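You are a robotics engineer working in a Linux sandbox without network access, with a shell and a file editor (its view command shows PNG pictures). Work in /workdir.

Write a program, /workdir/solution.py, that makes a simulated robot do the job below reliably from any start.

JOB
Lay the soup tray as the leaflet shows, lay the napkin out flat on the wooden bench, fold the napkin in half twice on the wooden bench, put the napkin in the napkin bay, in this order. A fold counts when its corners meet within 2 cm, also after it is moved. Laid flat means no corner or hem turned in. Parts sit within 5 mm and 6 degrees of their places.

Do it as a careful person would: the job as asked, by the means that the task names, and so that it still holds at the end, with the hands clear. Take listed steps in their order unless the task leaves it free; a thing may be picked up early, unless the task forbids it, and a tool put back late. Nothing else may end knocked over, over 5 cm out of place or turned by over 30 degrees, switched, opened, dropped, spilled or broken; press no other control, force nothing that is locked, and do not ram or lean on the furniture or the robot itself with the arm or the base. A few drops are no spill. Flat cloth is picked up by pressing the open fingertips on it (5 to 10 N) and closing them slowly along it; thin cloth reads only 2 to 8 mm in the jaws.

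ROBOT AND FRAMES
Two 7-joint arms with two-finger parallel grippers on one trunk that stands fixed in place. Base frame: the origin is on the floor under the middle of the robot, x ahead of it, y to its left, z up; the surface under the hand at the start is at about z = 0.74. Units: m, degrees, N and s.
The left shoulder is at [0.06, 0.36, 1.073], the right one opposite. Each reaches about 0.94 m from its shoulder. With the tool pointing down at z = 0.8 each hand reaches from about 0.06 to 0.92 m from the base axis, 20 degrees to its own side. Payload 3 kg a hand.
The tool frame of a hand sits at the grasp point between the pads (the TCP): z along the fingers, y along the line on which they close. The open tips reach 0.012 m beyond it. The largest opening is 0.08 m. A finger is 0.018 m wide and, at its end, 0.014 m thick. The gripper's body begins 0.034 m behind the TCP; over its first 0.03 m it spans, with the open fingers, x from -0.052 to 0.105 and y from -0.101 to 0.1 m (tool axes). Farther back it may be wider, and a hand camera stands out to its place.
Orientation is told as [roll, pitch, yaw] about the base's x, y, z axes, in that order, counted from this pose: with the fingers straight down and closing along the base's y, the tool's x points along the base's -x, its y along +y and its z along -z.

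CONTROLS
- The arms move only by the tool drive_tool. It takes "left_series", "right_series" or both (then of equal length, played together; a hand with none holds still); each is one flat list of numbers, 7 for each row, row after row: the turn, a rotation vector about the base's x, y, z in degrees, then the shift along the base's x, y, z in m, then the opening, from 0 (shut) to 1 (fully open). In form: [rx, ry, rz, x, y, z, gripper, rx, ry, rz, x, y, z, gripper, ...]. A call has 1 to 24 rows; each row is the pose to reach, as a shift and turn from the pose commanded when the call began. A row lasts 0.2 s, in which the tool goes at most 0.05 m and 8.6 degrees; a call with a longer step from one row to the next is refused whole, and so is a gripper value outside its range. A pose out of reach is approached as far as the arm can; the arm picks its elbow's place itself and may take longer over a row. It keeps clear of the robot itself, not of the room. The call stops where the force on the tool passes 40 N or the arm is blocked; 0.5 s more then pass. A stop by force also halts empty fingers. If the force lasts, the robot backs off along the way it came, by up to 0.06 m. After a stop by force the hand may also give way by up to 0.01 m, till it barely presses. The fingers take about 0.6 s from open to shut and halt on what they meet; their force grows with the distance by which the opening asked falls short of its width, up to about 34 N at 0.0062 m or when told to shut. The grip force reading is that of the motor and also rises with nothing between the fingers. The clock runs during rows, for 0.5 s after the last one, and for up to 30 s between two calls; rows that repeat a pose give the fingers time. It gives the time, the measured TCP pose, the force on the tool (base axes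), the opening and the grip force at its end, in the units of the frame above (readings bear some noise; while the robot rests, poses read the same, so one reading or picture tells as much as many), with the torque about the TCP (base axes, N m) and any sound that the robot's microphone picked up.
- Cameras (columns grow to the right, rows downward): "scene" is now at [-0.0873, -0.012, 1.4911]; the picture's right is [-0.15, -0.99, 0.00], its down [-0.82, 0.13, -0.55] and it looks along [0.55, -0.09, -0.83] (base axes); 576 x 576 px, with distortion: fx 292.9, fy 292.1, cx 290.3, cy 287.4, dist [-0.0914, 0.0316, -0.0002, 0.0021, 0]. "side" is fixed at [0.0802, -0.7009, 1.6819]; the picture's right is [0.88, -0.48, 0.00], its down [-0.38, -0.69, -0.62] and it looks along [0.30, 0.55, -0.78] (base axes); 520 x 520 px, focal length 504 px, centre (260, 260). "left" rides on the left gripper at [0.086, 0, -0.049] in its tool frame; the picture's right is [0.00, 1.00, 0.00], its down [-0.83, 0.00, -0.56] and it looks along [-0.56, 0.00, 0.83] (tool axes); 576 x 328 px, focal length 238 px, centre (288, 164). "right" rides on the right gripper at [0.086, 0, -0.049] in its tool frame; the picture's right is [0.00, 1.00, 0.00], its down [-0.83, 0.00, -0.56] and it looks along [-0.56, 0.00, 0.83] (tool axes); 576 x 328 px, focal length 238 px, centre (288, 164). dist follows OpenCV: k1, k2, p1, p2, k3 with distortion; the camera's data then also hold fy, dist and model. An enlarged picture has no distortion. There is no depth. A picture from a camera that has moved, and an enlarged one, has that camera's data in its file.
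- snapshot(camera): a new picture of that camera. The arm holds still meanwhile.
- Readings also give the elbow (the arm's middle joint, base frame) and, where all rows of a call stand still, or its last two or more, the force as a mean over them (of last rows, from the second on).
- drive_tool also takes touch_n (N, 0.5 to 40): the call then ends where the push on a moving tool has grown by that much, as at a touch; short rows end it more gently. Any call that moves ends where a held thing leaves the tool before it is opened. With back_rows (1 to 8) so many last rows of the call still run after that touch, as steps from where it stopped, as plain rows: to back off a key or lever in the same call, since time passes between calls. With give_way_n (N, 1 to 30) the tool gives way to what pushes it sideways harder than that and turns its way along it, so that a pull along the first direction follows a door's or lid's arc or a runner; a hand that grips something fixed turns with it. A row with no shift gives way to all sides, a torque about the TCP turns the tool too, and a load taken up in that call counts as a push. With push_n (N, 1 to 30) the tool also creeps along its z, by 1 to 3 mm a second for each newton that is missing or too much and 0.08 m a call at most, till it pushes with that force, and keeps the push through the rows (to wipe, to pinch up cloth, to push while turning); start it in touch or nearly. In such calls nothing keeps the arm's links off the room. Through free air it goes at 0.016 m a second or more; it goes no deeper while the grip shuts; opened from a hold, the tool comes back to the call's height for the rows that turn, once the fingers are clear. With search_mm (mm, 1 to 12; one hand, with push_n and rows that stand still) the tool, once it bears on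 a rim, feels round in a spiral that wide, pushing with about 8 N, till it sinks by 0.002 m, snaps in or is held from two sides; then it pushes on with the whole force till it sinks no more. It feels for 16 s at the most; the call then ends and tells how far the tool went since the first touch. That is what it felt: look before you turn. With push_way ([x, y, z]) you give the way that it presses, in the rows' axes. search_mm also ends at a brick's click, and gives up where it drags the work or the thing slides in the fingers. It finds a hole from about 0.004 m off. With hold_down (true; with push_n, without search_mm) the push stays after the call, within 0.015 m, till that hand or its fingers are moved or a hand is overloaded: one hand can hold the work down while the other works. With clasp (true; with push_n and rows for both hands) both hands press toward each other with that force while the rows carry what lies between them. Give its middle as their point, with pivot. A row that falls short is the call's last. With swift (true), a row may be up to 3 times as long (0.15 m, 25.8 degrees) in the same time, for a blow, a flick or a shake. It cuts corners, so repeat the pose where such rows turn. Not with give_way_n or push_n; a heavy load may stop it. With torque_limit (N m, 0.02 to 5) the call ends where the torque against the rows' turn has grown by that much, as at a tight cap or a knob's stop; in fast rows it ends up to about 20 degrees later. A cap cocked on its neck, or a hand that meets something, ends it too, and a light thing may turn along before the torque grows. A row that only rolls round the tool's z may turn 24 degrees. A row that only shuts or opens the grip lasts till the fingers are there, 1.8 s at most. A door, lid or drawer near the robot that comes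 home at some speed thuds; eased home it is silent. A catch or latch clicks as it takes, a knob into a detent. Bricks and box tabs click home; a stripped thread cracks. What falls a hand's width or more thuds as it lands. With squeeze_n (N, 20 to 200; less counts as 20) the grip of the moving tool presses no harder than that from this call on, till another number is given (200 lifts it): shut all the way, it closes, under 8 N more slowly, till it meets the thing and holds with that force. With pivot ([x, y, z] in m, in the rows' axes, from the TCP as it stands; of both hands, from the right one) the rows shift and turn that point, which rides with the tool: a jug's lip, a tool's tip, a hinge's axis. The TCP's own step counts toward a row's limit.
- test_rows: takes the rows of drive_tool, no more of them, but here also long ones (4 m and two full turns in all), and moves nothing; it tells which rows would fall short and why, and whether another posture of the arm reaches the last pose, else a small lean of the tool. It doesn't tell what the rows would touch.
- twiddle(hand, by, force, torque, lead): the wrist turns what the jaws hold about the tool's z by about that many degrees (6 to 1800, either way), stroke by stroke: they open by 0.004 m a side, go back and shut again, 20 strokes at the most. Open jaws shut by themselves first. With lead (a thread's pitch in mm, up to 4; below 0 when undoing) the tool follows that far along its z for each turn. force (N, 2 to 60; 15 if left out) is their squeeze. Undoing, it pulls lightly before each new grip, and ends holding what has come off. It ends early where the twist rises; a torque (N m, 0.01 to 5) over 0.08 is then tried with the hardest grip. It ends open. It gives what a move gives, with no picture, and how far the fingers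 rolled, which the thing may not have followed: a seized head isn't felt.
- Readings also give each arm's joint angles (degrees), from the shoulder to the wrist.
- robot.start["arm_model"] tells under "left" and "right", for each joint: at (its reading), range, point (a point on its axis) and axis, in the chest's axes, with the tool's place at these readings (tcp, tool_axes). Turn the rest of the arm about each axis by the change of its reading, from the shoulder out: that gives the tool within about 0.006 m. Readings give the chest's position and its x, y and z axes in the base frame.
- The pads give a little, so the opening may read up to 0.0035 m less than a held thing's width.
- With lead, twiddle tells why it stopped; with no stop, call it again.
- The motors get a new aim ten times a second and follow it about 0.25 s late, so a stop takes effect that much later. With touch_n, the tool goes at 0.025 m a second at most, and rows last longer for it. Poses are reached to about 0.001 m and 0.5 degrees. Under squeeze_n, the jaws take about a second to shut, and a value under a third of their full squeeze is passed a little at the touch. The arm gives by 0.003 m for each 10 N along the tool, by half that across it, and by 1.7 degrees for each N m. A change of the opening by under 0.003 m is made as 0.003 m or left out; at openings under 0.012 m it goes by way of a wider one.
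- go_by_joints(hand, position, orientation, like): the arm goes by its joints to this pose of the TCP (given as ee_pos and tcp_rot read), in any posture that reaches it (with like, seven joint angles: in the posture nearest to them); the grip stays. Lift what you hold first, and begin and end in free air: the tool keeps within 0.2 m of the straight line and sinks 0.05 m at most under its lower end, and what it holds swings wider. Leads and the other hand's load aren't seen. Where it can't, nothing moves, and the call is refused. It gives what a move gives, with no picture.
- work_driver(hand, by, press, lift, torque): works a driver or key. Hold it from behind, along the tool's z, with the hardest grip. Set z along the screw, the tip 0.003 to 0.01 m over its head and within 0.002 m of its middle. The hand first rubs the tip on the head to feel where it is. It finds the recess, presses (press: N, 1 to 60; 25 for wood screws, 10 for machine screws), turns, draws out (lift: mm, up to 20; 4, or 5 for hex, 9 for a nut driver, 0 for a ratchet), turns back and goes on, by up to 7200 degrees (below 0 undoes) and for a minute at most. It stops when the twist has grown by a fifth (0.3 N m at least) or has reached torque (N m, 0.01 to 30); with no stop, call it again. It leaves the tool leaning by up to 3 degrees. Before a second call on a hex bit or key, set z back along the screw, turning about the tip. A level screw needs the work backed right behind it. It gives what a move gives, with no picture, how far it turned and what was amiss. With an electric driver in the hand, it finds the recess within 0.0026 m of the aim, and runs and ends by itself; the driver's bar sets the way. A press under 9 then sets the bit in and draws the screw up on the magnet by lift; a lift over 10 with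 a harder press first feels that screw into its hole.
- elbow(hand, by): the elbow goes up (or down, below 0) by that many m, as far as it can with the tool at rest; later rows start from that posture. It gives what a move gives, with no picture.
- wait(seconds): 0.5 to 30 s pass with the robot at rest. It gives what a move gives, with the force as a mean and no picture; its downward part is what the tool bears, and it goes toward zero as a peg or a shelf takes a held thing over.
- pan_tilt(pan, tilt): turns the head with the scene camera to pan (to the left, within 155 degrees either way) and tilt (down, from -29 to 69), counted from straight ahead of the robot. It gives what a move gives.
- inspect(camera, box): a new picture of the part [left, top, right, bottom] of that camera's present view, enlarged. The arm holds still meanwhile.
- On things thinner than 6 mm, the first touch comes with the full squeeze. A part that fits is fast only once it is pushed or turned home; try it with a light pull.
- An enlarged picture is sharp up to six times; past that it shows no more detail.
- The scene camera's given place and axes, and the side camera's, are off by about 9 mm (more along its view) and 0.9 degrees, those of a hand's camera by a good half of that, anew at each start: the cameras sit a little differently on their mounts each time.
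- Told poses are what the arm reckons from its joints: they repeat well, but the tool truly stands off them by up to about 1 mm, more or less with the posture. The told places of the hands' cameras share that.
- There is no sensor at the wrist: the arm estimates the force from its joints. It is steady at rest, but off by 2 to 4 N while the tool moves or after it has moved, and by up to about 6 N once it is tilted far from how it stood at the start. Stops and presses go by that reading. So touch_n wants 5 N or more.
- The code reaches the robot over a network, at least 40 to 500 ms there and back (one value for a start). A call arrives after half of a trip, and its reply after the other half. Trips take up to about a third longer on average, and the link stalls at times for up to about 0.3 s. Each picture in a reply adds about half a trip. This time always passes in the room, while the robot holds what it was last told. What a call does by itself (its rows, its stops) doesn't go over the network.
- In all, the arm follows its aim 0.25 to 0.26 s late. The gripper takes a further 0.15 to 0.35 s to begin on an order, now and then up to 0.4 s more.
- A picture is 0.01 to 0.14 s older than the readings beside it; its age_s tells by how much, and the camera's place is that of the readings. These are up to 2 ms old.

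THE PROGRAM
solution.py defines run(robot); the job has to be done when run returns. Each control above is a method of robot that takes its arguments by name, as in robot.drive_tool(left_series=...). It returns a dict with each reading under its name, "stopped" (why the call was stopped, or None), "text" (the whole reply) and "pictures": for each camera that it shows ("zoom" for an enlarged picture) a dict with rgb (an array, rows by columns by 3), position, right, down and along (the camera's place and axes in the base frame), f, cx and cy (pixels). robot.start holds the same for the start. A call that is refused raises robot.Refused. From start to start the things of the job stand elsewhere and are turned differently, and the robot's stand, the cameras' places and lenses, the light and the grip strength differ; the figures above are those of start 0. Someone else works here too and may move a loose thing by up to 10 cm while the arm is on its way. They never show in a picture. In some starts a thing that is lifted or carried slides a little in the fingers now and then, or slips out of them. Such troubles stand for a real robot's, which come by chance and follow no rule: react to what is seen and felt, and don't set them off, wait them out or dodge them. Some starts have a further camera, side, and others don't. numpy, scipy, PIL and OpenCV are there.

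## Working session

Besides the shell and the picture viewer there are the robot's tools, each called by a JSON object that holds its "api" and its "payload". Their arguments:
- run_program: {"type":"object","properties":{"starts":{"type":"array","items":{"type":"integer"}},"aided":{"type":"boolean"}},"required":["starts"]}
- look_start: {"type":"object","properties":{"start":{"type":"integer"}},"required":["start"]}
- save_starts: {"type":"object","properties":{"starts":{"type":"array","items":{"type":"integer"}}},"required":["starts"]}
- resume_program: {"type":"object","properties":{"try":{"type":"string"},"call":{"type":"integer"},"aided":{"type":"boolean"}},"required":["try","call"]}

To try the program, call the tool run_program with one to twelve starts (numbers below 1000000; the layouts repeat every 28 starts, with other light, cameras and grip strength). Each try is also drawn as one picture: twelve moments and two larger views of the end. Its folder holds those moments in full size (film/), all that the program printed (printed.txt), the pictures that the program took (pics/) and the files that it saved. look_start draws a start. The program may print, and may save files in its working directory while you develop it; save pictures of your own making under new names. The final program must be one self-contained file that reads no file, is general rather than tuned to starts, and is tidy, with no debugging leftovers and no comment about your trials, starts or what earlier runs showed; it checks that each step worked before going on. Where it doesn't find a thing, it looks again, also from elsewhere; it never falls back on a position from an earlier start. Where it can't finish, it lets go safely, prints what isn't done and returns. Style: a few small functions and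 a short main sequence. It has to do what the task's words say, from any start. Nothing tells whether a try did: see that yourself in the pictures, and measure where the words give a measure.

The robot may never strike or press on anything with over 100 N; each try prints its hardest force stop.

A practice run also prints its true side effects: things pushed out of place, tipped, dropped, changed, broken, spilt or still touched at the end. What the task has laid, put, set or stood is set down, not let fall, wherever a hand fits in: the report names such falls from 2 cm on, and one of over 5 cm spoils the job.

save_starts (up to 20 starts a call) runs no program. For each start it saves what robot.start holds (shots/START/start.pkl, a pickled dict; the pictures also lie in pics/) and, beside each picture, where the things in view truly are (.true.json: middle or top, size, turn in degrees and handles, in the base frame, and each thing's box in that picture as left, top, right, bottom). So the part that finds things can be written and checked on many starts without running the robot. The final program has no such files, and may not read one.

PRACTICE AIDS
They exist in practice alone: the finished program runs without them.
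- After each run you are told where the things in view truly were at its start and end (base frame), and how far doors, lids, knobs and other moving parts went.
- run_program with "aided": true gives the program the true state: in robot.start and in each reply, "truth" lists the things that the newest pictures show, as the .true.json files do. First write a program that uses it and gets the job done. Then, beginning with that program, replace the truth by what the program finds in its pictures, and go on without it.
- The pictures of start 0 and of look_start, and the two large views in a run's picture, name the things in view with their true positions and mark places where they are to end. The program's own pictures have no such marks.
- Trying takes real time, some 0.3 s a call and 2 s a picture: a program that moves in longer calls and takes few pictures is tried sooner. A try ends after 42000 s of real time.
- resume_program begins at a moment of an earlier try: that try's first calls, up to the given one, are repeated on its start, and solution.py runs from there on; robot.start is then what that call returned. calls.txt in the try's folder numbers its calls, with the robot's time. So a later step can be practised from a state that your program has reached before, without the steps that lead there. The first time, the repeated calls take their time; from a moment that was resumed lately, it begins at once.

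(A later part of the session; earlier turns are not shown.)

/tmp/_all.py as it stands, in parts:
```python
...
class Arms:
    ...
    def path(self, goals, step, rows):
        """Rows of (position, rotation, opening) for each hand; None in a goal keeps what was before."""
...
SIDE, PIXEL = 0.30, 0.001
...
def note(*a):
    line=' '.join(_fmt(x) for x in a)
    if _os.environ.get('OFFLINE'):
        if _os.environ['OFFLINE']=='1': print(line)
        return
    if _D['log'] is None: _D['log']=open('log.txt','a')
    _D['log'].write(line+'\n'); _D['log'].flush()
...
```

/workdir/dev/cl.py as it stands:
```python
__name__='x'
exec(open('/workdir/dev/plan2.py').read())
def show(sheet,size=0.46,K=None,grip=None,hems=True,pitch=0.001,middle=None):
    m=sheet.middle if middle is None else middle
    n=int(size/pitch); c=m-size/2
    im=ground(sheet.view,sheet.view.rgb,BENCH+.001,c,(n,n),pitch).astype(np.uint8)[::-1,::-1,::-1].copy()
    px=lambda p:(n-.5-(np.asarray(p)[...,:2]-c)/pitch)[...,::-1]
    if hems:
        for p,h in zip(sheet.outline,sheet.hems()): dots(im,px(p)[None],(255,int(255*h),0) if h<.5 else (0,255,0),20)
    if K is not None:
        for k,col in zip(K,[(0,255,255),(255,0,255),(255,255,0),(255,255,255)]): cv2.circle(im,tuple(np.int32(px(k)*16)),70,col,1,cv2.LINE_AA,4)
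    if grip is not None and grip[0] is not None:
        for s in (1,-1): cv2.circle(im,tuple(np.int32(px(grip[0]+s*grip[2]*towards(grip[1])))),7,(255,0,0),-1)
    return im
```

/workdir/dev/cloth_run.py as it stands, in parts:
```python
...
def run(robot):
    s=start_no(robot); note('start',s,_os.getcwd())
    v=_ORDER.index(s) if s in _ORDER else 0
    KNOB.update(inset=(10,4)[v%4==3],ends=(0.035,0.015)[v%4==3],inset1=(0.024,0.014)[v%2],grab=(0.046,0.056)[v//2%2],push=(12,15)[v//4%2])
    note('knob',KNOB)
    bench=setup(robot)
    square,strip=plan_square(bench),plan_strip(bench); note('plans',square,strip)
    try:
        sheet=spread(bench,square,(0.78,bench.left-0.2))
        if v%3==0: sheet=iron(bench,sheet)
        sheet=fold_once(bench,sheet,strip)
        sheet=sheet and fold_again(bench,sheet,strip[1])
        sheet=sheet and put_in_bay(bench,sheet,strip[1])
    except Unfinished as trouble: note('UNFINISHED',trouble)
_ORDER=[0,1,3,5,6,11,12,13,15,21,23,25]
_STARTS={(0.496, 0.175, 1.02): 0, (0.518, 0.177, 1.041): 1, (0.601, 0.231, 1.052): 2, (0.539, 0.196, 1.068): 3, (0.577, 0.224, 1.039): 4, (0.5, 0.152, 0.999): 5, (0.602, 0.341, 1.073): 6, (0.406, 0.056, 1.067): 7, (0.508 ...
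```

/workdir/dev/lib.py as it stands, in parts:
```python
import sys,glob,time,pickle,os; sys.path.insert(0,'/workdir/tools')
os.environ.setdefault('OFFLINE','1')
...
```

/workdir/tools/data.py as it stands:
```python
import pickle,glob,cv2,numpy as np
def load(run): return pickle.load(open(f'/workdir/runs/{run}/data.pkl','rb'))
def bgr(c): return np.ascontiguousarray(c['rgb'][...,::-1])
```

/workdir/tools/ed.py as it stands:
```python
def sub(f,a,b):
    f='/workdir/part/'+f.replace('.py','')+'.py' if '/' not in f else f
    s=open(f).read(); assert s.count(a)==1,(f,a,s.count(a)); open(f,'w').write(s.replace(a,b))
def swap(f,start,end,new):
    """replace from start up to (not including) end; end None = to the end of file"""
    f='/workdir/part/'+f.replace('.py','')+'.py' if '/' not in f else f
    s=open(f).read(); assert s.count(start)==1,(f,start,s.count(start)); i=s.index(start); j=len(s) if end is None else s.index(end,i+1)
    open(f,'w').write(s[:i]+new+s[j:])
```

{"api": "run_program", "payload": {"starts": [0,1,3,5,6,11,12,13,15,21,23,25], "aided": true}}

```text
start 0: the program crashed; ended at 125 s after 62 calls; force stops 0; side effects: none; picture: runs/046_start0/film.png
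truly, at the start (base frame, m): soup tray middle [0.437, -0.112, 0.751], turned 179.0 degrees; straw bowl stand middle [0.308, -0.379, 0.762], turned -90.0 degrees; clay soup bowl middle [0.313, -0.507, 0.781], turned -90.0 degrees; soup bowl lid middle [0.423, -0.463, 0.771], turned -90.0 degrees; sauce dish middle [0.555, -0.424, 0.767], turned -90.0 degrees; sauce dish middle [0.556, -0.514, 0.767], turned -90.0 degrees; sauce dish middle [0.459, -0.584, 0.762], turned 88.0 degrees; cork coaster middle [0.414, -0.359, 0.757], turned -90.0 degrees; red clay tumbler middle [0.498, -0.358, 0.786], turned -90.0 degrees; salt shaker middle [0.662, -0.369, 0.769], turned -43.0 degrees; napkin middle [0.795, 0.342, 0.754], its own corners [[0.754, 0.314, 0.741], [0.715, 0.382, 0.741], [0.784, 0.447, 0.75], [0.878, 0.253, 0.741]], 35% lying open; wooden bench top [0.63, -0.1, 0.74], turned -90.0 degrees; napkin bay top [0.499, -0.066, 0.746], turned 179.0 degrees; tray leaflet middle [0.782, -0.052, 0.873], turned -92.0 degrees; table ware board middle [0.42, -0.445, 0.745], turned -90.0 degrees
truly, at the end (base frame, m): soup tray middle [0.437, -0.112, 0.751], turned 179.0 degrees; straw bowl stand middle [0.308, -0.379, 0.762], turned -90.0 degrees; clay soup bowl middle [0.313, -0.507, 0.781], turned -90.0 degrees; soup bowl lid middle [0.423, -0.463, 0.771], turned -90.0 degrees; sauce dish middle [0.555, -0.424, 0.767], turned -90.0 degrees; sauce dish middle [0.556, -0.514, 0.767], turned -90.0 degrees; sauce dish middle [0.459, -0.584, 0.762], turned 88.0 degrees; cork coaster middle [0.414, -0.359, 0.757], turned -90.0 degrees; red clay tumbler middle [0.498, -0.358, 0.786], turned -90.0 degrees; salt shaker middle [0.662, -0.369, 0.769], turned -43.0 degrees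; napkin middle [0.473, 0.338, 0.744], its own corners [[0.499, 0.233, 0.741], [0.286, 0.252, 0.741], [0.384, 0.529, 0.741], [0.643, 0.402, 0.741]], 85% lying open; wooden bench top [0.63, -0.1, 0.74], turned -90.0 degrees; napkin bay top [0.499, -0.066, 0.746], turned 179.0 degrees; table ware board middle [0.42, -0.445, 0.745], turned -90.0 degrees
Traceback (most recent call last):
  File "solution.py", line 1641, in run
    sheet=spread(bench,square,(0.78,bench.left-0.2))
  File "solution.py", line 1434, in spread
    tried = tried[-2:] + [grip.ends] + [end.ends] * (hem < 0.9 * SIDE)
                                       ~~~~~~~~~~~^~~~~~~~~~~~~~~~~~~~
TypeError: can't multiply sequence by non-int of type 'numpy.bool'

start 1: the program crashed; ended at 142 s after 61 calls; force stops 0; side effects: none; picture: runs/046_start1/film.png
truly, at the start (base frame, m): soup tray middle [0.436, -0.153, 0.751], turned -178.0 degrees; straw bowl stand middle [0.281, -0.448, 0.762], turned -131.0 degrees; clay soup bowl middle [0.294, -0.688, 0.777], turned -140.0 degrees; soup bowl lid middle [0.443, -0.563, 0.771], turned -90.0 degrees; sauce dish middle [0.644, -0.555, 0.757], turned 13.0 degrees; sauce dish middle [0.577, -0.662, 0.767], turned 66.0 degrees; sauce dish middle [0.498, -0.635, 0.767], turned -90.0 degrees; cork coaster middle [0.43, -0.409, 0.754], turned 9.0 degrees; red clay tumbler middle [0.518, -0.459, 0.786], turned -90.0 degrees; salt shaker middle [0.656, -0.468, 0.769], turned -126.0 degrees; napkin middle [0.785, 0.268, 0.756], its own corners [[0.752, 0.24, 0.741], [0.739, 0.266, 0.772], [0.724, 0.328, 0.741], [0.876, 0.213, 0.741]], 28% lying open; wooden bench top [0.63, -0.2, 0.74], turned -90.0 degrees; napkin bay top [0.497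, -0.105, 0.746], turned -178.0 degrees; tray leaflet middle [0.78, -0.171, 0.873], turned -90.0 degrees; table ware board middle [0.44, -0.545, 0.745], turned -90.0 degrees
truly, at the end (base frame, m): soup tray middle [0.436, -0.153, 0.751], turned -178.0 degrees; straw bowl stand middle [0.281, -0.448, 0.762], turned -131.0 degrees; clay soup bowl middle [0.294, -0.688, 0.777], turned -140.0 degrees; soup bowl lid middle [0.443, -0.563, 0.771], turned -90.0 degrees; sauce dish middle [0.644, -0.555, 0.757], turned 13.0 degrees; sauce dish middle [0.577, -0.662, 0.767], turned 66.0 degrees; sauce dish middle [0.498, -0.635, 0.767], turned -90.0 degrees; cork coaster middle [0.43, -0.409, 0.754], turned 9.0 degrees; red clay tumbler middle [0.518, -0.459, 0.786], turned -90.0 degrees; salt shaker middle [0.656, -0.468, 0.769], turned -126.0 degrees; napkin middle [0.382, 0.256, 0.75], its own corners [[0.483, 0.176, 0.75], [0.342, 0.164, 0.743], [0.479, 0.191, 0.741], [0.415, 0.413, 0.77]], 38% lying open; wooden bench top [0.63, -0.2, 0.74], turned -90.0 degrees; napkin bay top [0.497, -0.105, 0.746], turned -178.0 degrees; tray leaflet middle [0.78, -0.171, 0.873], turned -90.0 degrees
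Traceback (most recent call last):
  File "solution.py", line 1641, in run
    sheet=spread(bench,square,(0.78,bench.left-0.2))
  File "solution.py", line 1434, in spread
    tried = tried[-2:] + [grip.ends] + [end.ends] * (hem < 0.9 * SIDE)
                                       ~~~~~~~~~~~^~~~~~~~~~~~~~~~~~~~
TypeError: can't multiply sequence by non-int of type 'numpy.bool'

start 3: the program crashed; ended at 130 s after 62 calls; force stops 0; side effects: none; picture: runs/046_start3/film.png
truly, at the start (base frame, m): soup tray middle [0.492, -0.069, 0.751], turned -87.0 degrees; straw bowl stand middle [0.356, -0.434, 0.762], turned 20.0 degrees; clay soup bowl middle [0.339, -0.6, 0.781], turned -91.0 degrees; soup bowl lid middle [0.493, -0.513, 0.771], turned -90.0 degrees; sauce dish middle [0.715, -0.531, 0.757], turned -73.0 degrees; sauce dish middle [0.625, -0.565, 0.767], turned -90.0 degrees; sauce dish middle [0.548, -0.585, 0.767], turned -90.0 degrees; cork coaster middle [0.484, -0.409, 0.757], turned -90.0 degrees; red clay tumbler middle [0.7, -0.407, 0.776], turned 179.0 degrees; salt shaker middle [0.556, -0.427, 0.779], turned 12.0 degrees; napkin middle [0.81, 0.344, 0.754], its own corners [[0.778, 0.307, 0.741], [0.721, 0.362, 0.741], [0.821, 0.453, 0.741], [0.91, 0.265, 0.741]], 38% lying open; wooden bench top [0.68, -0.15, 0.74], turned -90.0 degrees; napkin bay top [0.442, -0.009, 0.746], turned -87.0 degrees; table ware board middle [0.49, -0.495, 0.745], turned -90.0 degrees; tray leaflet middle [0.817, -0.114, 0.873], turned -82.0 degrees
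truly, at the end (base frame, m): soup tray middle [0.492, -0.069, 0.751], turned -87.0 degrees; straw bowl stand middle [0.356, -0.434, 0.762], turned 20.0 degrees; clay soup bowl middle [0.339, -0.6, 0.781], turned -91.0 degrees; soup bowl lid middle [0.493, -0.513, 0.771], turned -90.0 degrees; sauce dish middle [0.715, -0.531, 0.757], turned -73.0 degrees; sauce dish middle [0.625, -0.565, 0.767], turned -90.0 degrees; sauce dish middle [0.548, -0.585, 0.767], turned -90.0 degrees; cork coaster middle [0.484, -0.409, 0.757], turned -90.0 degrees; red clay tumbler middle [0.7, -0.407, 0.776], turned 179.0 degrees; salt shaker middle [0.556, -0.427, 0.779], turned 12.0 degrees; napkin middle [0.532, 0.309, 0.746], its own corners [[0.568, 0.199, 0.741], [0.397, 0.22, 0.743], [0.4, 0.461, 0.741], [0.686, 0.411, 0.742]], 68% lying open; wooden bench top [0.68, -0.15, 0.74], turned -90.0 degrees; napkin bay top [0.442, -0.009, 0.746], turned -87.0 degrees; table ware board middle [0.49, -0.495, 0.745], turned -90.0 degrees
Traceback (most recent call last):
  File "solution.py", line 1641, in run
    sheet=spread(bench,square,(0.78,bench.left-0.2))
  File "solution.py", line 1434, in spread
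    tried = tried[-2:] + [grip.ends] + [end.ends] * (hem < 0.9 * SIDE)
                                       ~~~~~~~~~~~^~~~~~~~~~~~~~~~~~~~
TypeError: can't multiply sequence by non-int of type 'numpy.bool'

start 5: the program crashed; ended at 170 s after 63 calls; force stops 0; side effects: none; picture: runs/046_start5/film.png
truly, at the start (base frame, m): soup tray middle [0.422, -0.096, 0.751], turned -95.0 degrees; straw bowl stand middle [0.294, -0.4, 0.762], turned 126.0 degrees; clay soup bowl middle [0.288, -0.564, 0.781], turned -72.0 degrees; soup bowl lid middle [0.443, -0.463, 0.771], turned -90.0 degrees; sauce dish middle [0.658, -0.497, 0.757], turned -161.0 degrees; sauce dish middle [0.572, -0.581, 0.762], turned 173.0 degrees; sauce dish middle [0.392, -0.589, 0.763], turned 172.0 degrees; cork coaster middle [0.459, -0.348, 0.757], turned 71.0 degrees; red clay tumbler middle [0.584, -0.498, 0.786], turned -1.0 degrees; salt shaker middle [0.671, -0.373, 0.769], turned 136.0 degrees; napkin middle [0.798, 0.344, 0.754], its own corners [[0.763, 0.317, 0.741], [0.714, 0.378, 0.742], [0.771, 0.426, 0.744], [0.888, 0.259, 0.741]], 34% lying open; wooden bench top [0.63, -0.1, 0.74], turned -90.0 degrees; napkin bay top [0.381, -0.03, 0.746], turned -95.0 degrees; tray leaflet middle [0.706, -0.007, 0.873], turned -91.0 degrees; table ware board middle [0.44, -0.445, 0.745], turned -90.0 degrees
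truly, at the end (base frame, m): soup tray middle [0.422, -0.096, 0.751], turned -95.0 degrees; straw bowl stand middle [0.294, -0.4, 0.762], turned 126.0 degrees; clay soup bowl middle [0.288, -0.564, 0.781], turned -72.0 degrees; soup bowl lid middle [0.443, -0.463, 0.771], turned -90.0 degrees; sauce dish middle [0.658, -0.497, 0.757], turned -161.0 degrees; sauce dish middle [0.572, -0.581, 0.762], turned 173.0 degrees; sauce dish middle [0.392, -0.589, 0.763], turned 172.0 degrees; cork coaster middle [0.459, -0.348, 0.757], turned 71.0 degrees; red clay tumbler middle [0.584, -0.498, 0.786], turned -1.0 degrees; salt shaker middle [0.671, -0.373, 0.769], turned 136.0 degrees; napkin middle [0.528, 0.386, 0.747], its own corners [[0.381, 0.317, 0.741], [0.483, 0.25, 0.745], [0.51, 0.526, 0.76], [0.544, 0.523, 0.741]], 44% lying open; wooden bench top [0.63, -0.1, 0.74], turned -90.0 degrees; napkin bay top [0.381, -0.03, 0.746], turned -95.0 degrees; table ware board middle [0.44, -0.445, 0.745], turned -90.0 degrees; tray leaflet middle [0.706, -0.007, 0.873], turned -91.0 degrees
Traceback (most recent call last):
  File "solution.py", line 1641, in run
    sheet=spread(bench,square,(0.78,bench.left-0.2))
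  File "solution.py", line 1434, in spread
    tried = tried[-2:] + [grip.ends] + [end.ends] * (hem < 0.9 * SIDE)
                                       ~~~~~~~~~~~^~~~~~~~~~~~~~~~~~~~
TypeError: can't multiply sequence by non-int of type 'numpy.bool'

start 6: the program crashed; ended at 120 s after 59 calls; force stops 0; side effects: none; picture: runs/046_start6/film.png
truly, at the start (base frame, m): soup tray middle [0.454, -0.077, 0.751], turned -97.0 degrees; straw bowl stand middle [0.269, -0.413, 0.762], turned -96.0 degrees; clay soup bowl middle [0.304, -0.546, 0.781], turned -171.0 degrees; soup bowl lid middle [0.432, -0.456, 0.771], turned -88.0 degrees; sauce dish middle [0.563, -0.413, 0.767], turned -88.0 degrees; sauce dish middle [0.541, -0.547, 0.767], turned -50.0 degrees; sauce dish middle [0.429, -0.552, 0.767], turned -81.0 degrees; cork coaster middle [0.42, -0.352, 0.757], turned -88.0 degrees; red clay tumbler middle [0.504, -0.349, 0.786], turned -88.0 degrees; salt shaker middle [0.664, -0.412, 0.769], turned 148.0 degrees; napkin middle [0.834, 0.411, 0.758], its own corners [[0.805, 0.379, 0.741], [0.777, 0.456, 0.78], [0.783, 0.482, 0.741], [0.909, 0.354, 0.741]], 26% lying open; wooden bench top [0.63, -0.1, 0.74], turned -90.0 degrees; napkin bay top [0.414, -0.01, 0.746], turned -97.0 degrees; tray leaflet middle [0.785, -0.052, 0.873], turned -101.0 degrees; table ware board middle [0.429, -0.438, 0.745], turned -88.0 degrees
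truly, at the end (base frame, m): soup tray middle [0.454, -0.077, 0.751], turned -97.0 degrees; straw bowl stand middle [0.269, -0.413, 0.762], turned -96.0 degrees; clay soup bowl middle [0.304, -0.546, 0.781], turned -171.0 degrees; soup bowl lid middle [0.432, -0.456, 0.771], turned -88.0 degrees; sauce dish middle [0.563, -0.413, 0.767], turned -88.0 degrees; sauce dish middle [0.541, -0.547, 0.767], turned -50.0 degrees; sauce dish middle [0.429, -0.552, 0.767], turned -81.0 degrees; cork coaster middle [0.42, -0.352, 0.757], turned -88.0 degrees; red clay tumbler middle [0.504, -0.349, 0.786], turned -88.0 degrees; salt shaker middle [0.664, -0.412, 0.769], turned 148.0 degrees; napkin middle [0.35, 0.389, 0.755], its own corners [[0.323, 0.339, 0.741], [0.365, 0.276, 0.75], [0.41, 0.488, 0.741], [0.421, 0.502, 0.741]], 27% lying open; wooden bench top [0.63, -0.1, 0.74], turned -90.0 degrees; napkin bay top [0.414, -0.01, 0.746], turned -97.0 degrees; table ware board middle [0.429, -0.438, 0.745], turned -88.0 degrees
Traceback (most recent call last):
  File "solution.py", line 1641, in run
    sheet=spread(bench,square,(0.78,bench.left-0.2))
  File "solution.py", line 1434, in spread
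    tried = tried[-2:] + [grip.ends] + [end.ends] * (hem < 0.9 * SIDE)
                                       ~~~~~~~~~~~^~~~~~~~~~~~~~~~~~~~
TypeError: can't multiply sequence by non-int of type 'numpy.bool'

start 11: the program crashed; ended at 143 s after 62 calls; force stops 0; side effects: none; picture: runs/046_start11/film.png
truly, at the start (base frame, m): soup tray middle [0.439, 0.071, 0.751], turned -75.0 degrees; straw bowl stand middle [0.305, -0.295, 0.762], turned -86.0 degrees; clay soup bowl middle [0.296, -0.448, 0.781], turned -156.0 degrees; soup bowl lid middle [0.425, -0.371, 0.771], turned -86.0 degrees; sauce dish middle [0.566, -0.275, 0.767], turned 21.0 degrees; sauce dish middle [0.56, -0.415, 0.767], turned -86.0 degrees; sauce dish middle [0.553, -0.487, 0.757], turned 91.0 degrees; cork coaster middle [0.409, -0.268, 0.757], turned -86.0 degrees; red clay tumbler middle [0.489, -0.255, 0.786], turned 1.0 degrees; salt shaker middle [0.648, -0.347, 0.769], turned -42.0 degrees; napkin middle [0.774, 0.465, 0.754], its own corners [[0.736, 0.44, 0.741], [0.692, 0.497, 0.753], [0.79, 0.607, 0.741], [0.866, 0.376, 0.741]], 37% lying open; wooden bench top [0.63, 0.0, 0.74], turned -90.0 degrees; napkin bay top [0.377, 0.119, 0.746], turned -75.0 degrees; tray leaflet middle [0.778, 0.003, 0.873], turned -88.0 degrees; table ware board middle [0.421, -0.354, 0.745], turned -86.0 degrees
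truly, at the end (base frame, m): soup tray middle [0.439, 0.071, 0.751], turned -75.0 degrees; straw bowl stand middle [0.305, -0.295, 0.762], turned -86.0 degrees; clay soup bowl middle [0.296, -0.448, 0.781], turned -156.0 degrees; soup bowl lid middle [0.425, -0.371, 0.771], turned -86.0 degrees; sauce dish middle [0.566, -0.275, 0.767], turned 21.0 degrees; sauce dish middle [0.56, -0.415, 0.767], turned -86.0 degrees; sauce dish middle [0.553, -0.487, 0.757], turned 91.0 degrees; cork coaster middle [0.409, -0.268, 0.757], turned -86.0 degrees; red clay tumbler middle [0.489, -0.255, 0.786], turned 1.0 degrees; salt shaker middle [0.648, -0.347, 0.769], turned -42.0 degrees; napkin middle [0.327, 0.457, 0.756], its own corners [[0.335, 0.426, 0.752], [0.324, 0.41, 0.74], [0.333, 0.576, 0.757], [0.355, 0.604, 0.742]], 19% lying open; wooden bench top [0.63, 0.0, 0.74], turned -90.0 degrees; napkin bay top [0.377, 0.119, 0.746], turned -75.0 degrees; table ware board middle [0.421, -0.354, 0.745], turned -86.0 degrees
Traceback (most recent call last):
  File "solution.py", line 1641, in run
    sheet=spread(bench,square,(0.78,bench.left-0.2))
  File "solution.py", line 1434, in spread
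    tried = tried[-2:] + [grip.ends] + [end.ends] * (hem < 0.9 * SIDE)
                                       ~~~~~~~~~~~^~~~~~~~~~~~~~~~~~~~
TypeError: can't multiply sequence by non-int of type 'numpy.bool'

start 12: the program crashed; ended at 118 s after 59 calls; force stops 0; side effects: none; picture: runs/046_start12/film.png
truly, at the start (base frame, m): soup tray middle [0.433, -0.073, 0.751], turned 5.0 degrees; straw bowl stand middle [0.305, -0.374, 0.762], turned 52.0 degrees; clay soup bowl middle [0.305, -0.55, 0.781], turned 17.0 degrees; soup bowl lid middle [0.443, -0.463, 0.771], turned -90.0 degrees; sauce dish middle [0.602, -0.441, 0.767], turned 36.0 degrees; sauce dish middle [0.547, -0.539, 0.767], turned 5.0 degrees; sauce dish middle [0.464, -0.589, 0.757], turned 120.0 degrees; cork coaster middle [0.425, -0.344, 0.757], turned 43.0 degrees; red clay tumbler middle [0.518, -0.359, 0.786], turned -90.0 degrees; salt shaker middle [0.646, -0.365, 0.756], turned 85.0 degrees; napkin middle [0.852, 0.368, 0.756], its own corners [[0.838, 0.331, 0.741], [0.773, 0.366, 0.748], [0.772, 0.421, 0.743], [0.939, 0.353, 0.741]], 27% lying open; wooden bench top [0.63, -0.1, 0.74], turned -90.0 degrees; napkin bay top [0.375, -0.125, 0.746], turned 5.0 degrees; tray leaflet middle [0.768, -0.049, 0.873], turned -81.0 degrees; table ware board middle [0.44, -0.445, 0.745], turned -90.0 degrees
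truly, at the end (base frame, m): soup tray middle [0.433, -0.073, 0.751], turned 5.0 degrees; straw bowl stand middle [0.305, -0.374, 0.762], turned 52.0 degrees; clay soup bowl middle [0.305, -0.55, 0.781], turned 17.0 degrees; soup bowl lid middle [0.443, -0.463, 0.771], turned -90.0 degrees; sauce dish middle [0.602, -0.441, 0.767], turned 36.0 degrees; sauce dish middle [0.547, -0.539, 0.767], turned 5.0 degrees; sauce dish middle [0.464, -0.589, 0.757], turned 120.0 degrees; cork coaster middle [0.425, -0.344, 0.757], turned 43.0 degrees; red clay tumbler middle [0.518, -0.359, 0.786], turned -90.0 degrees; salt shaker middle [0.646, -0.365, 0.756], turned 85.0 degrees; napkin middle [0.392, 0.426, 0.746], its own corners [[0.434, 0.488, 0.745], [0.355, 0.538, 0.741], [0.288, 0.286, 0.741], [0.512, 0.416, 0.741]], 47% lying open; wooden bench top [0.63, -0.1, 0.74], turned -90.0 degrees; napkin bay top [0.375, -0.125, 0.746], turned 5.0 degrees; table ware board middle [0.44, -0.445, 0.745], turned -90.0 degrees
Traceback (most recent call last):
  File "solution.py", line 1641, in run
    sheet=spread(bench,square,(0.78,bench.left-0.2))
  File "solution.py", line 1434, in spread
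    tried = tried[-2:] + [grip.ends] + [end.ends] * (hem < 0.9 * SIDE)
                                       ~~~~~~~~~~~^~~~~~~~~~~~~~~~~~~~
TypeError: can't multiply sequence by non-int of type 'numpy.bool'

start 13: the program crashed; ended at 130 s after 59 calls; force stops 0; side effects: none; picture: runs/046_start13/film.png
truly, at the start (base frame, m): soup tray middle [0.462, -0.02, 0.751], turned 87.0 degrees; straw bowl stand middle [0.328, -0.379, 0.762], turned -90.0 degrees; clay soup bowl middle [0.284, -0.579, 0.778], turned 178.0 degrees; soup bowl lid middle [0.443, -0.463, 0.771], turned -90.0 degrees; sauce dish middle [0.681, -0.464, 0.757], turned 21.0 degrees; sauce dish middle [0.541, -0.559, 0.767], turned 68.0 degrees; sauce dish middle [0.413, -0.584, 0.762], turned -105.0 degrees; cork coaster middle [0.434, -0.359, 0.757], turned -90.0 degrees; red clay tumbler middle [0.518, -0.359, 0.786], turned -90.0 degrees; salt shaker middle [0.65, -0.393, 0.757], turned 80.0 degrees; napkin middle [0.815, 0.351, 0.755], its own corners [[0.795, 0.305, 0.741], [0.729, 0.351, 0.741], [0.773, 0.383, 0.772], [0.936, 0.32, 0.742]], 33% lying open; wooden bench top [0.63, -0.1, 0.74], turned -90.0 degrees; napkin bay top [0.505, -0.085, 0.746], turned 87.0 degrees; tray leaflet middle [0.773, -0.177, 0.873], turned -94.0 degrees; table ware board middle [0.44, -0.445, 0.745], turned -90.0 degrees
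truly, at the end (base frame, m): soup tray middle [0.462, -0.02, 0.751], turned 87.0 degrees; straw bowl stand middle [0.328, -0.379, 0.762], turned -90.0 degrees; clay soup bowl middle [0.284, -0.579, 0.778], turned 178.0 degrees; soup bowl lid middle [0.443, -0.463, 0.771], turned -90.0 degrees; sauce dish middle [0.681, -0.464, 0.757], turned 21.0 degrees; sauce dish middle [0.541, -0.559, 0.767], turned 68.0 degrees; sauce dish middle [0.413, -0.584, 0.762], turned -105.0 degrees; cork coaster middle [0.434, -0.359, 0.757], turned -90.0 degrees; red clay tumbler middle [0.518, -0.359, 0.786], turned -90.0 degrees; salt shaker middle [0.65, -0.393, 0.757], turned 80.0 degrees; napkin middle [0.406, 0.373, 0.744], its own corners [[0.385, 0.23, 0.741], [0.513, 0.331, 0.741], [0.348, 0.585, 0.751], [0.561, 0.376, 0.741]], 52% lying open; wooden bench top [0.63, -0.1, 0.74], turned -90.0 degrees; napkin bay top [0.505, -0.085, 0.746], turned 87.0 degrees; table ware board middle [0.44, -0.445, 0.745], turned -90.0 degrees; tray leaflet middle [0.773, -0.177, 0.873], turned -94.0 degrees
Traceback (most recent call last):
  File "solution.py", line 1641, in run
    sheet=spread(bench,square,(0.78,bench.left-0.2))
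  File "solution.py", line 1434, in spread
    tried = tried[-2:] + [grip.ends] + [end.ends] * (hem < 0.9 * SIDE)
                                       ~~~~~~~~~~~^~~~~~~~~~~~~~~~~~~~
TypeError: can't multiply sequence by non-int of type 'numpy.bool'

start 15: the program crashed; ended at 130 s after 62 calls; force stops 0; side effects: none; picture: runs/046_start15/film.png
truly, at the start (base frame, m): soup tray middle [0.434, -0.018, 0.751], turned 180.0 degrees; straw bowl stand middle [0.313, -0.355, 0.762], turned 7.0 degrees; clay soup bowl middle [0.335, -0.506, 0.781], turned -90.0 degrees; soup bowl lid middle [0.446, -0.463, 0.771], turned -90.0 degrees; sauce dish middle [0.584, -0.436, 0.767], turned 104.0 degrees; sauce dish middle [0.578, -0.515, 0.767], turned -90.0 degrees; sauce dish middle [0.473, -0.583, 0.762], turned -125.0 degrees; cork coaster middle [0.454, -0.337, 0.757], turned 110.0 degrees; red clay tumbler middle [0.675, -0.489, 0.776], turned 44.0 degrees; salt shaker middle [0.582, -0.275, 0.756], turned 3.0 degrees; napkin middle [0.821, 0.38, 0.758], its own corners [[0.789, 0.348, 0.74], [0.735, 0.403, 0.741], [0.85, 0.467, 0.741], [0.892, 0.295, 0.741]], 27% lying open; wooden bench top [0.63, -0.1, 0.74], turned -90.0 degrees; napkin bay top [0.496, 0.028, 0.746], turned 180.0 degrees; tray leaflet middle [0.777, -0.057, 0.873], turned -81.0 degrees; table ware board middle [0.444, -0.445, 0.745], turned -90.0 degrees
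truly, at the end (base frame, m): soup tray middle [0.434, -0.018, 0.751], turned 180.0 degrees; straw bowl stand middle [0.313, -0.355, 0.762], turned 7.0 degrees; clay soup bowl middle [0.335, -0.506, 0.781], turned -90.0 degrees; soup bowl lid middle [0.446, -0.463, 0.771], turned -90.0 degrees; sauce dish middle [0.584, -0.436, 0.767], turned 104.0 degrees; sauce dish middle [0.578, -0.515, 0.767], turned -90.0 degrees; sauce dish middle [0.473, -0.583, 0.762], turned -125.0 degrees; cork coaster middle [0.454, -0.337, 0.757], turned 110.0 degrees; red clay tumbler middle [0.675, -0.489, 0.776], turned 44.0 degrees; salt shaker middle [0.582, -0.275, 0.756], turned 3.0 degrees; napkin middle [0.472, 0.327, 0.746], its own corners [[0.493, 0.261, 0.741], [0.337, 0.236, 0.742], [0.414, 0.494, 0.741], [0.652, 0.393, 0.744]], 76% lying open; wooden bench top [0.63, -0.1, 0.74], turned -90.0 degrees; napkin bay top [0.496, 0.028, 0.746], turned 180.0 degrees; table ware board middle [0.444, -0.445, 0.745], turned -90.0 degrees
Traceback (most recent call last):
  File "solution.py", line 1641, in run
    sheet=spread(bench,square,(0.78,bench.left-0.2))
  File "solution.py", line 1434, in spread
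    tried = tried[-2:] + [grip.ends] + [end.ends] * (hem < 0.9 * SIDE)
                                       ~~~~~~~~~~~^~~~~~~~~~~~~~~~~~~~
TypeError: can't multiply sequence by non-int of type 'numpy.bool'

start 21: the program crashed; ended at 135 s after 59 calls; force stops 0; side effects: none; picture: runs/046_start21/film.png
truly, at the start (base frame, m): soup tray middle [0.446, -0.054, 0.751], turned 100.0 degrees; straw bowl stand middle [0.318, -0.383, 0.762], turned -88.0 degrees; clay soup bowl middle [0.327, -0.511, 0.781], turned -88.0 degrees; soup bowl lid middle [0.436, -0.462, 0.771], turned -88.0 degrees; sauce dish middle [0.654, -0.365, 0.757], turned -71.0 degrees; sauce dish middle [0.57, -0.509, 0.767], turned -88.0 degrees; sauce dish middle [0.458, -0.588, 0.757], turned 119.0 degrees; cork coaster middle [0.423, -0.359, 0.757], turned -88.0 degrees; red clay tumbler middle [0.507, -0.356, 0.786], turned -88.0 degrees; salt shaker middle [0.572, -0.349, 0.779], turned -88.0 degrees; napkin middle [0.81, 0.37, 0.757], its own corners [[0.773, 0.35, 0.741], [0.748, 0.422, 0.741], [0.787, 0.449, 0.743], [0.862, 0.271, 0.741]], 29% lying open; wooden bench top [0.63, -0.1, 0.74], turned -90.0 degrees; napkin bay top [0.503, -0.107, 0.746], turned 100.0 degrees; tray leaflet middle [0.783, -0.066, 0.873], turned -100.0 degrees; table ware board middle [0.433, -0.444, 0.745], turned -88.0 degrees
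truly, at the end (base frame, m): soup tray middle [0.446, -0.054, 0.751], turned 100.0 degrees; straw bowl stand middle [0.318, -0.383, 0.762], turned -88.0 degrees; clay soup bowl middle [0.327, -0.511, 0.781], turned -88.0 degrees; soup bowl lid middle [0.436, -0.462, 0.771], turned -88.0 degrees; sauce dish middle [0.654, -0.365, 0.757], turned -71.0 degrees; sauce dish middle [0.57, -0.509, 0.767], turned -88.0 degrees; sauce dish middle [0.458, -0.588, 0.757], turned 119.0 degrees; cork coaster middle [0.423, -0.359, 0.757], turned -88.0 degrees; red clay tumbler middle [0.507, -0.356, 0.786], turned -88.0 degrees; salt shaker middle [0.572, -0.349, 0.779], turned -88.0 degrees; napkin middle [0.374, 0.38, 0.754], its own corners [[0.402, 0.347, 0.741], [0.383, 0.278, 0.746], [0.406, 0.52, 0.741], [0.405, 0.533, 0.742]], 22% lying open; wooden bench top [0.63, -0.1, 0.74], turned -90.0 degrees; napkin bay top [0.503, -0.107, 0.746], turned 100.0 degrees; table ware board middle [0.433, -0.444, 0.745], turned -88.0 degrees
Traceback (most recent call last):
  File "solution.py", line 1641, in run
    sheet=spread(bench,square,(0.78,bench.left-0.2))
  File "solution.py", line 1434, in spread
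    tried = tried[-2:] + [grip.ends] + [end.ends] * (hem < 0.9 * SIDE)
                                       ~~~~~~~~~~~^~~~~~~~~~~~~~~~~~~~
TypeError: can't multiply sequence by non-int of type 'numpy.bool'

start 23: the program crashed; ended at 132 s after 62 calls; force stops 0; side effects: none; picture: runs/046_start23/film.png
truly, at the start (base frame, m): soup tray middle [0.482, -0.157, 0.751], turned 105.0 degrees; straw bowl stand middle [0.378, -0.429, 0.762], turned -90.0 degrees; clay soup bowl middle [0.337, -0.583, 0.781], turned 19.0 degrees; soup bowl lid middle [0.493, -0.513, 0.771], turned -90.0 degrees; sauce dish middle [0.703, -0.463, 0.757], turned 74.0 degrees; sauce dish middle [0.61, -0.639, 0.757], turned 112.0 degrees; sauce dish middle [0.515, -0.63, 0.762], turned -37.0 degrees; cork coaster middle [0.484, -0.409, 0.757], turned -90.0 degrees; red clay tumbler middle [0.698, -0.551, 0.776], turned 100.0 degrees; salt shaker middle [0.633, -0.405, 0.779], turned -90.0 degrees; napkin middle [0.831, 0.359, 0.756], its own corners [[0.792, 0.322, 0.741], [0.745, 0.39, 0.748], [0.867, 0.434, 0.746], [0.898, 0.257, 0.741]], 36% lying open; wooden bench top [0.68, -0.15, 0.74], turned -90.0 degrees; napkin bay top [0.543, -0.205, 0.746], turned 105.0 degrees; tray leaflet middle [0.835, -0.19, 0.873], turned -102.0 degrees; table ware board middle [0.49, -0.495, 0.745], turned -90.0 degrees
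truly, at the end (base frame, m): soup tray middle [0.482, -0.157, 0.751], turned 105.0 degrees; straw bowl stand middle [0.378, -0.429, 0.762], turned -90.0 degrees; clay soup bowl middle [0.337, -0.583, 0.781], turned 19.0 degrees; soup bowl lid middle [0.493, -0.513, 0.771], turned -90.0 degrees; sauce dish middle [0.703, -0.463, 0.757], turned 74.0 degrees; sauce dish middle [0.61, -0.639, 0.757], turned 112.0 degrees; sauce dish middle [0.515, -0.63, 0.762], turned -37.0 degrees; cork coaster middle [0.484, -0.409, 0.757], turned -90.0 degrees; red clay tumbler middle [0.698, -0.551, 0.776], turned 100.0 degrees; salt shaker middle [0.633, -0.405, 0.779], turned -90.0 degrees; napkin middle [0.556, 0.287, 0.749], its own corners [[0.551, 0.186, 0.741], [0.391, 0.323, 0.751], [0.578, 0.385, 0.743], [0.66, 0.307, 0.741]], 53% lying open; wooden bench top [0.68, -0.15, 0.74], turned -90.0 degrees; napkin bay top [0.543, -0.205, 0.746], turned 105.0 degrees; table ware board middle [0.49, -0.495, 0.745], turned -90.0 degrees
Traceback (most recent call last):
  File "solution.py", line 1641, in run
    sheet=spread(bench,square,(0.78,bench.left-0.2))
  File "solution.py", line 1434, in spread
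    tried = tried[-2:] + [grip.ends] + [end.ends] * (hem < 0.9 * SIDE)
                                       ~~~~~~~~~~~^~~~~~~~~~~~~~~~~~~~
TypeError: can't multiply sequence by non-int of type 'numpy.bool'

start 25: the program crashed; ended at 126 s after 62 calls; force stops 0; side effects: none; picture: runs/046_start25/film.png
truly, at the start (base frame, m): soup tray middle [0.504, -0.088, 0.751], turned 95.0 degrees; straw bowl stand middle [0.378, -0.387, 0.762], turned -87.0 degrees; clay soup bowl middle [0.353, -0.53, 0.781], turned 116.0 degrees; soup bowl lid middle [0.492, -0.51, 0.771], turned -92.0 degrees; sauce dish middle [0.637, -0.489, 0.767], turned 69.0 degrees; sauce dish middle [0.622, -0.566, 0.767], turned -92.0 degrees; sauce dish middle [0.545, -0.583, 0.767], turned -92.0 degrees; cork coaster middle [0.486, -0.406, 0.757], turned -92.0 degrees; red clay tumbler middle [0.593, -0.38, 0.786], turned -164.0 degrees; salt shaker middle [0.716, -0.45, 0.769], turned -102.0 degrees; napkin middle [0.826, 0.347, 0.756], its own corners [[0.795, 0.313, 0.741], [0.743, 0.365, 0.751], [0.843, 0.463, 0.741], [0.904, 0.255, 0.741]], 35% lying open; wooden bench top [0.68, -0.15, 0.74], turned -90.0 degrees; napkin bay top [0.556, -0.146, 0.746], turned 95.0 degrees; table ware board middle [0.49, -0.492, 0.745], turned -92.0 degrees; tray leaflet middle [0.835, -0.103, 0.873], turned -82.0 degrees
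truly, at the end (base frame, m): soup tray middle [0.504, -0.088, 0.751], turned 95.0 degrees; straw bowl stand middle [0.378, -0.387, 0.762], turned -87.0 degrees; clay soup bowl middle [0.353, -0.53, 0.781], turned 116.0 degrees; soup bowl lid middle [0.492, -0.51, 0.771], turned -92.0 degrees; sauce dish middle [0.637, -0.489, 0.767], turned 69.0 degrees; sauce dish middle [0.622, -0.566, 0.767], turned -92.0 degrees; sauce dish middle [0.545, -0.583, 0.767], turned -92.0 degrees; cork coaster middle [0.486, -0.406, 0.757], turned -92.0 degrees; red clay tumbler middle [0.593, -0.38, 0.786], turned -164.0 degrees; salt shaker middle [0.716, -0.45, 0.769], turned -102.0 degrees; napkin middle [0.52, 0.301, 0.747], its own corners [[0.385, 0.249, 0.765], [0.388, 0.373, 0.741], [0.665, 0.399, 0.748], [0.601, 0.237, 0.741]], 55% lying open; wooden bench top [0.68, -0.15, 0.74], turned -90.0 degrees; napkin bay top [0.556, -0.146, 0.746], turned 95.0 degrees; table ware board middle [0.49, -0.492, 0.745], turned -92.0 degrees
Traceback (most recent call last):
  File "solution.py", line 1641, in run
    sheet=spread(bench,square,(0.78,bench.left-0.2))
  File "solution.py", line 1434, in spread
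    tried = tried[-2:] + [grip.ends] + [end.ends] * (hem < 0.9 * SIDE)
                                       ~~~~~~~~~~~^~~~~~~~~~~~~~~~~~~~
TypeError: can't multiply sequence by non-int of type 'numpy.bool'
```

```bash
cd /workdir && python - <<'EOF'
import sys; sys.path.insert(0,'/workdir/tools')
from ed import *
sub('80_folding','[end.ends] * (hem < 0.9 * SIDE)','([end.ends] if hem < 0.9 * SIDE else [])')
s=open('dev/cloth_run.py').read()
s=s.replace("    except Unfinished as trouble: note('UNFINISHED',trouble)\n","    except Unfinished as trouble: note('UNFINISHED',trouble)\n    except Exception:\n        import traceback; note('CRASH',traceback.format_exc())\n")
open('dev/cloth_run.py','w').write(s)
EOF
cat dev/lib.py | head -40; for s in 0 1 3 5 6 11 12 13 15 21 23 25; do echo == $s; grep -E "^start|edges|plans|^grip|by one|pinch again|sheet|refused|stopped|blocked" runs/046_start$s/log.txt | cut -c1-110; done
```

```text
import sys,glob,time,pickle,os; sys.path.insert(0,'/workdir/tools')
os.environ.setdefault('OFFLINE','1')
from data import load,bgr
from mont import mont
from truth import truth
_src=''.join(open(f).read() for f in sorted(glob.glob('/workdir/part/*.py')))+open('/workdir/dev/hooks.py').read()
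open('/tmp/_all.py','w').write(_src)
exec(compile(_src,'/tmp/_all.py','exec'))
DEV=_D
def dots(im,uv,col=(0,255,0),r=10):
    for u in np.clip(uv,-100,2000): cv2.circle(im,(int((u[0]-.5)*16),int((u[1]-.5)*16)),r,col,-1,cv2.LINE_AA,4)
KIND=_KIND
def rundir(run): return sorted(glob.glob('/workdir/runs/%s*'%run),key=len)[0]
def getview(run,n):
    c=pickle.load(open('%s/view%03d.pkl'%(rundir(run),n),'rb')); c['rgb']=cv2.imdecode(c['rgb'],1)
    v=View(c,c['mount'],c['wood']); p,R=c['tcp']; DEV['truth']=c['truth']
    for f in fingers(c['width']): v.free&=~v.cover(f@R.T+p,7)
    return v
== 0
start 0 /workdir/runs/046_start0
edges 0.228 0.5942
plans ([0.458 0.3642] 72) ([0.498 0.1642] 12)
 sheet v11 share 0.353 whole 1 [0.8134 0.3611] NAP open 0.35 top 0.789 d [78, 95, 216, 138, 137, 208] K [[754,
grip None 0 0
by one [0.732 0.3124 0.763] 0
  go t=66.5 r=175 stopped in row 12 (left hand): the held thing left the tool; the commanded pose is now the m
 sheet v12 share 0.469 whole 1 [0.414 0.3358] NAP open 0.46 top 0.786 d [34, 174, 132, 216, 207, 196] K [[342,
grip ([0.4622 0.2915] 37.06 0.07166) 0.2036 90
pinch again (left)
== 1
start 1 /workdir/runs/046_start1
edges 0.228 0.4944
plans ([0.478 0.2444] 66) ([0.518 0.1044] 12)
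 sheet v11 share 0.280 whole 1 [0.7992 0.2684] NAP open 0.28 top 0.794 d [42, 71, 191, 127, 92, 150] K [[752, 
grip None 0 0
by one [0.7336 0.2254 0.763] 0
 sheet v12 share 0.411 whole 1 [0.4381 0.2467] NAP open 0.40 top 0.771 d [73, 177, 74, 180, 117, 246] K [[399,
grip ([0.4384 0.2257] 21.13 0.1121) 0 90
== 3
start 3 /workdir/runs/046_start3
edges 0.282 0.541
plans ([0.512 0.331] 84) ([0.492 0.211] 6)
 sheet v11 share 0.363 whole 1 [0.823 0.3684] NAP open 0.38 top 0.785 d [79, 135, 208, 139, 152, 212] K [[778,
grip None 0 0
by one [0.755 0.2846 0.763] 0
 sheet v12 share 0.328 whole 1 [0.459 0.2848] NAP open 0.33 top 0.780 d [13, 206, 29, 219, 206, 221] K [[409, 
grip ([0.5004 0.2809] 52.25 0.07895) 0.2331 90
pinch again (left)
== 5
start 5 /workdir/runs/046_start5
edges 0.23 0.592
plans ([0.44 0.382] 84) ([0.44 0.222] 6)
 sheet v11 share 0.338 whole 1 [0.8131 0.353] NAP open 0.34 top 0.790 d [78, 75, 204, 138, 109, 211] K [[763, 
grip None 0 0
by one [0.7211 0.3148 0.763] 0
 sheet v12 share 0.361 whole 1 [0.3829 0.3646] NAP open 0.36 top 0.780 d [46, 217, 65, 249, 211, 244] K [[305,
grip ([0.3404 0.3689] 61.8 0.1049) 0.2416 -90
pinch again (left)
== 6
start 6 /workdir/runs/046_start6
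edges 0.232 0.5895
plans ([0.462 0.3595] 72) ([0.462 0.2195] 12)
 sheet v11 share 0.277 whole 1 [0.8512 0.4185] NAP open 0.26 top 0.807 d [91, 47, 180, 107, 105, 171] K [[805,
grip None 0 0
by one [0.7854 0.3681 0.763] 0
  go t=67.1 r=197 stopped in row 12 (left hand): the held thing left the tool; the commanded pose is now the m
 sheet v12 share 0.340 whole 1 [0.412 0.3462] NAP open 0.34 top 0.779 d [74, 185, 56, 131, 112, 194] K [[371, 
grip ([0.4018 0.3338] 44.09 0.09898) 0 -90
== 11
start 11 /workdir/runs/046_start11
edges 0.23 0.6924
plans ([0.46 0.4624] 84) ([0.44 0.3024] 6)
 sheet v11 share 0.365 whole 1 [0.7937 0.4912] NAP open 0.37 top 0.787 d [73, 148, 243, 145, 176, 212] K [[736
grip None 0 0
by one [0.7102 0.4352 0.763] 0
 sheet v12 share 0.330 whole 1 [0.4029 0.4264] NAP open 0.33 top 0.785 d [85, 180, 71, 169, 127, 239] K [[370,
grip ([0.4121 0.3928] 34.18 0.09693) 0 90
repose refused right [0.2951 0.3134 0.913]
pinch again (left)
== 12
start 12 /workdir/runs/046_start12
edges 0.232 0.5904
plans ([0.462 0.3604] 72) ([0.462 0.1804] 12)
 sheet v11 share 0.269 whole 1 [0.8538 0.366] NAP open 0.27 top 0.793 d [74, 55, 180, 103, 112, 167] K [[838, 
grip None 0 0
by one [0.8045 0.445 0.763] 0
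 sheet v12 share 0.476 whole 1 [0.4114 0.3753] NAP open 0.48 top 0.762 d [95, 295, 248, 189, 384, 150] K [[538
grip ([0.3785 0.357] 49.08 0.09548) 0.2705 -90
== 13
start 13 /workdir/runs/046_start13
edges 0.232 0.5924
plans ([0.482 0.3824] 84) ([0.442 0.2624] 6)
 sheet v11 share 0.339 whole 1 [0.8355 0.3494] NAP open 0.33 top 0.789 d [80, 63, 177, 142, 87, 209] K [[795, 
grip None 0 0
by one [0.7594 0.2811 0.763] 0
 sheet v12 share 0.386 whole 1 [0.4693 0.3726] NAP open 0.38 top 0.766 d [151, 191, 140, 212, 330, 61] K [[347
grip ([0.4736 0.373] 50.45 0.1632) 0 90
== 15
start 15 /workdir/runs/046_start15
edges 0.23 0.5938
plans ([0.46 0.3638] 72) ([0.44 0.2438] 6)
 sheet v11 share 0.274 whole 1 [0.8397 0.3751] NAP open 0.27 top 0.801 d [77, 132, 177, 116, 134, 191] K [[789
grip None 0 0
by one [0.7659 0.3445 0.763] 0
 sheet v12 share 0.400 whole 1 [0.4047 0.3454] NAP open 0.40 top 0.785 d [23, 168, 82, 258, 189, 239] K [[316,
grip ([0.4593 0.3268] 49.05 0.07123) 0.21 90
pinch again (left)
== 21
start 21 /workdir/runs/046_start21
edges 0.228 0.5907
plans ([0.498 0.3607] 78) ([0.458 0.2407] 12)
 sheet v11 share 0.274 whole 1 [0.8189 0.3728] NAP open 0.29 top 0.800 d [76, 47, 193, 119, 100, 189] K [[773,
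grip None 0 0
by one [0.751 0.3411 0.763] 0
 sheet v12 share 0.361 whole 1 [0.4506 0.3343] NAP open 0.35 top 0.776 d [82, 261, 15, 190, 185, 268] K [[394,
grip ([0.4566 0.312] 32.66 0.1074) 0 90
== 23
start 23 /workdir/runs/046_start23
edges 0.28 0.541
plans ([0.51 0.311] 72) ([0.51 0.151] 12)
 sheet v11 share 0.340 whole 1 [0.8432 0.367] NAP open 0.36 top 0.797 d [83, 130, 180, 124, 135, 203] K [[792,
grip None 0 0
by one [0.7732 0.3124 0.763] 0
 sheet v12 share 0.310 whole 1 [0.4428 0.2877] NAP open 0.32 top 0.780 d [115, 154, 54, 197, 217, 165] K [[450
grip ([0.472 0.2738] 48.88 0.07153) 0.1661 90
pinch again (right)
== 25
start 25 /workdir/runs/046_start25
edges 0.28 0.5405
plans ([0.51 0.3305] 84) ([0.49 0.2105] 6)
 sheet v11 share 0.318 whole 1 [0.8339 0.3675] NAP open 0.35 top 0.799 d [74, 140, 217, 123, 157, 195] K [[795
grip None 0 0
by one [0.7769 0.2835 0.763] 0
 sheet v12 share 0.356 whole 1 [0.4511 0.32] NAP open 0.35 top 0.784 d [91, 186, 183, 123, 277, 64] K [[391, 2
grip ([0.5199 0.3831] 89.11 0.07009) 0.1557 90
pinch again (right)
```

```bash
cd /workdir && python dev/sheets.py 300 $(for s in 0 1 3 5 6 11 12 13 15 21 23 25; do echo 046_start$s; done)
```

```text
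(no output)
```

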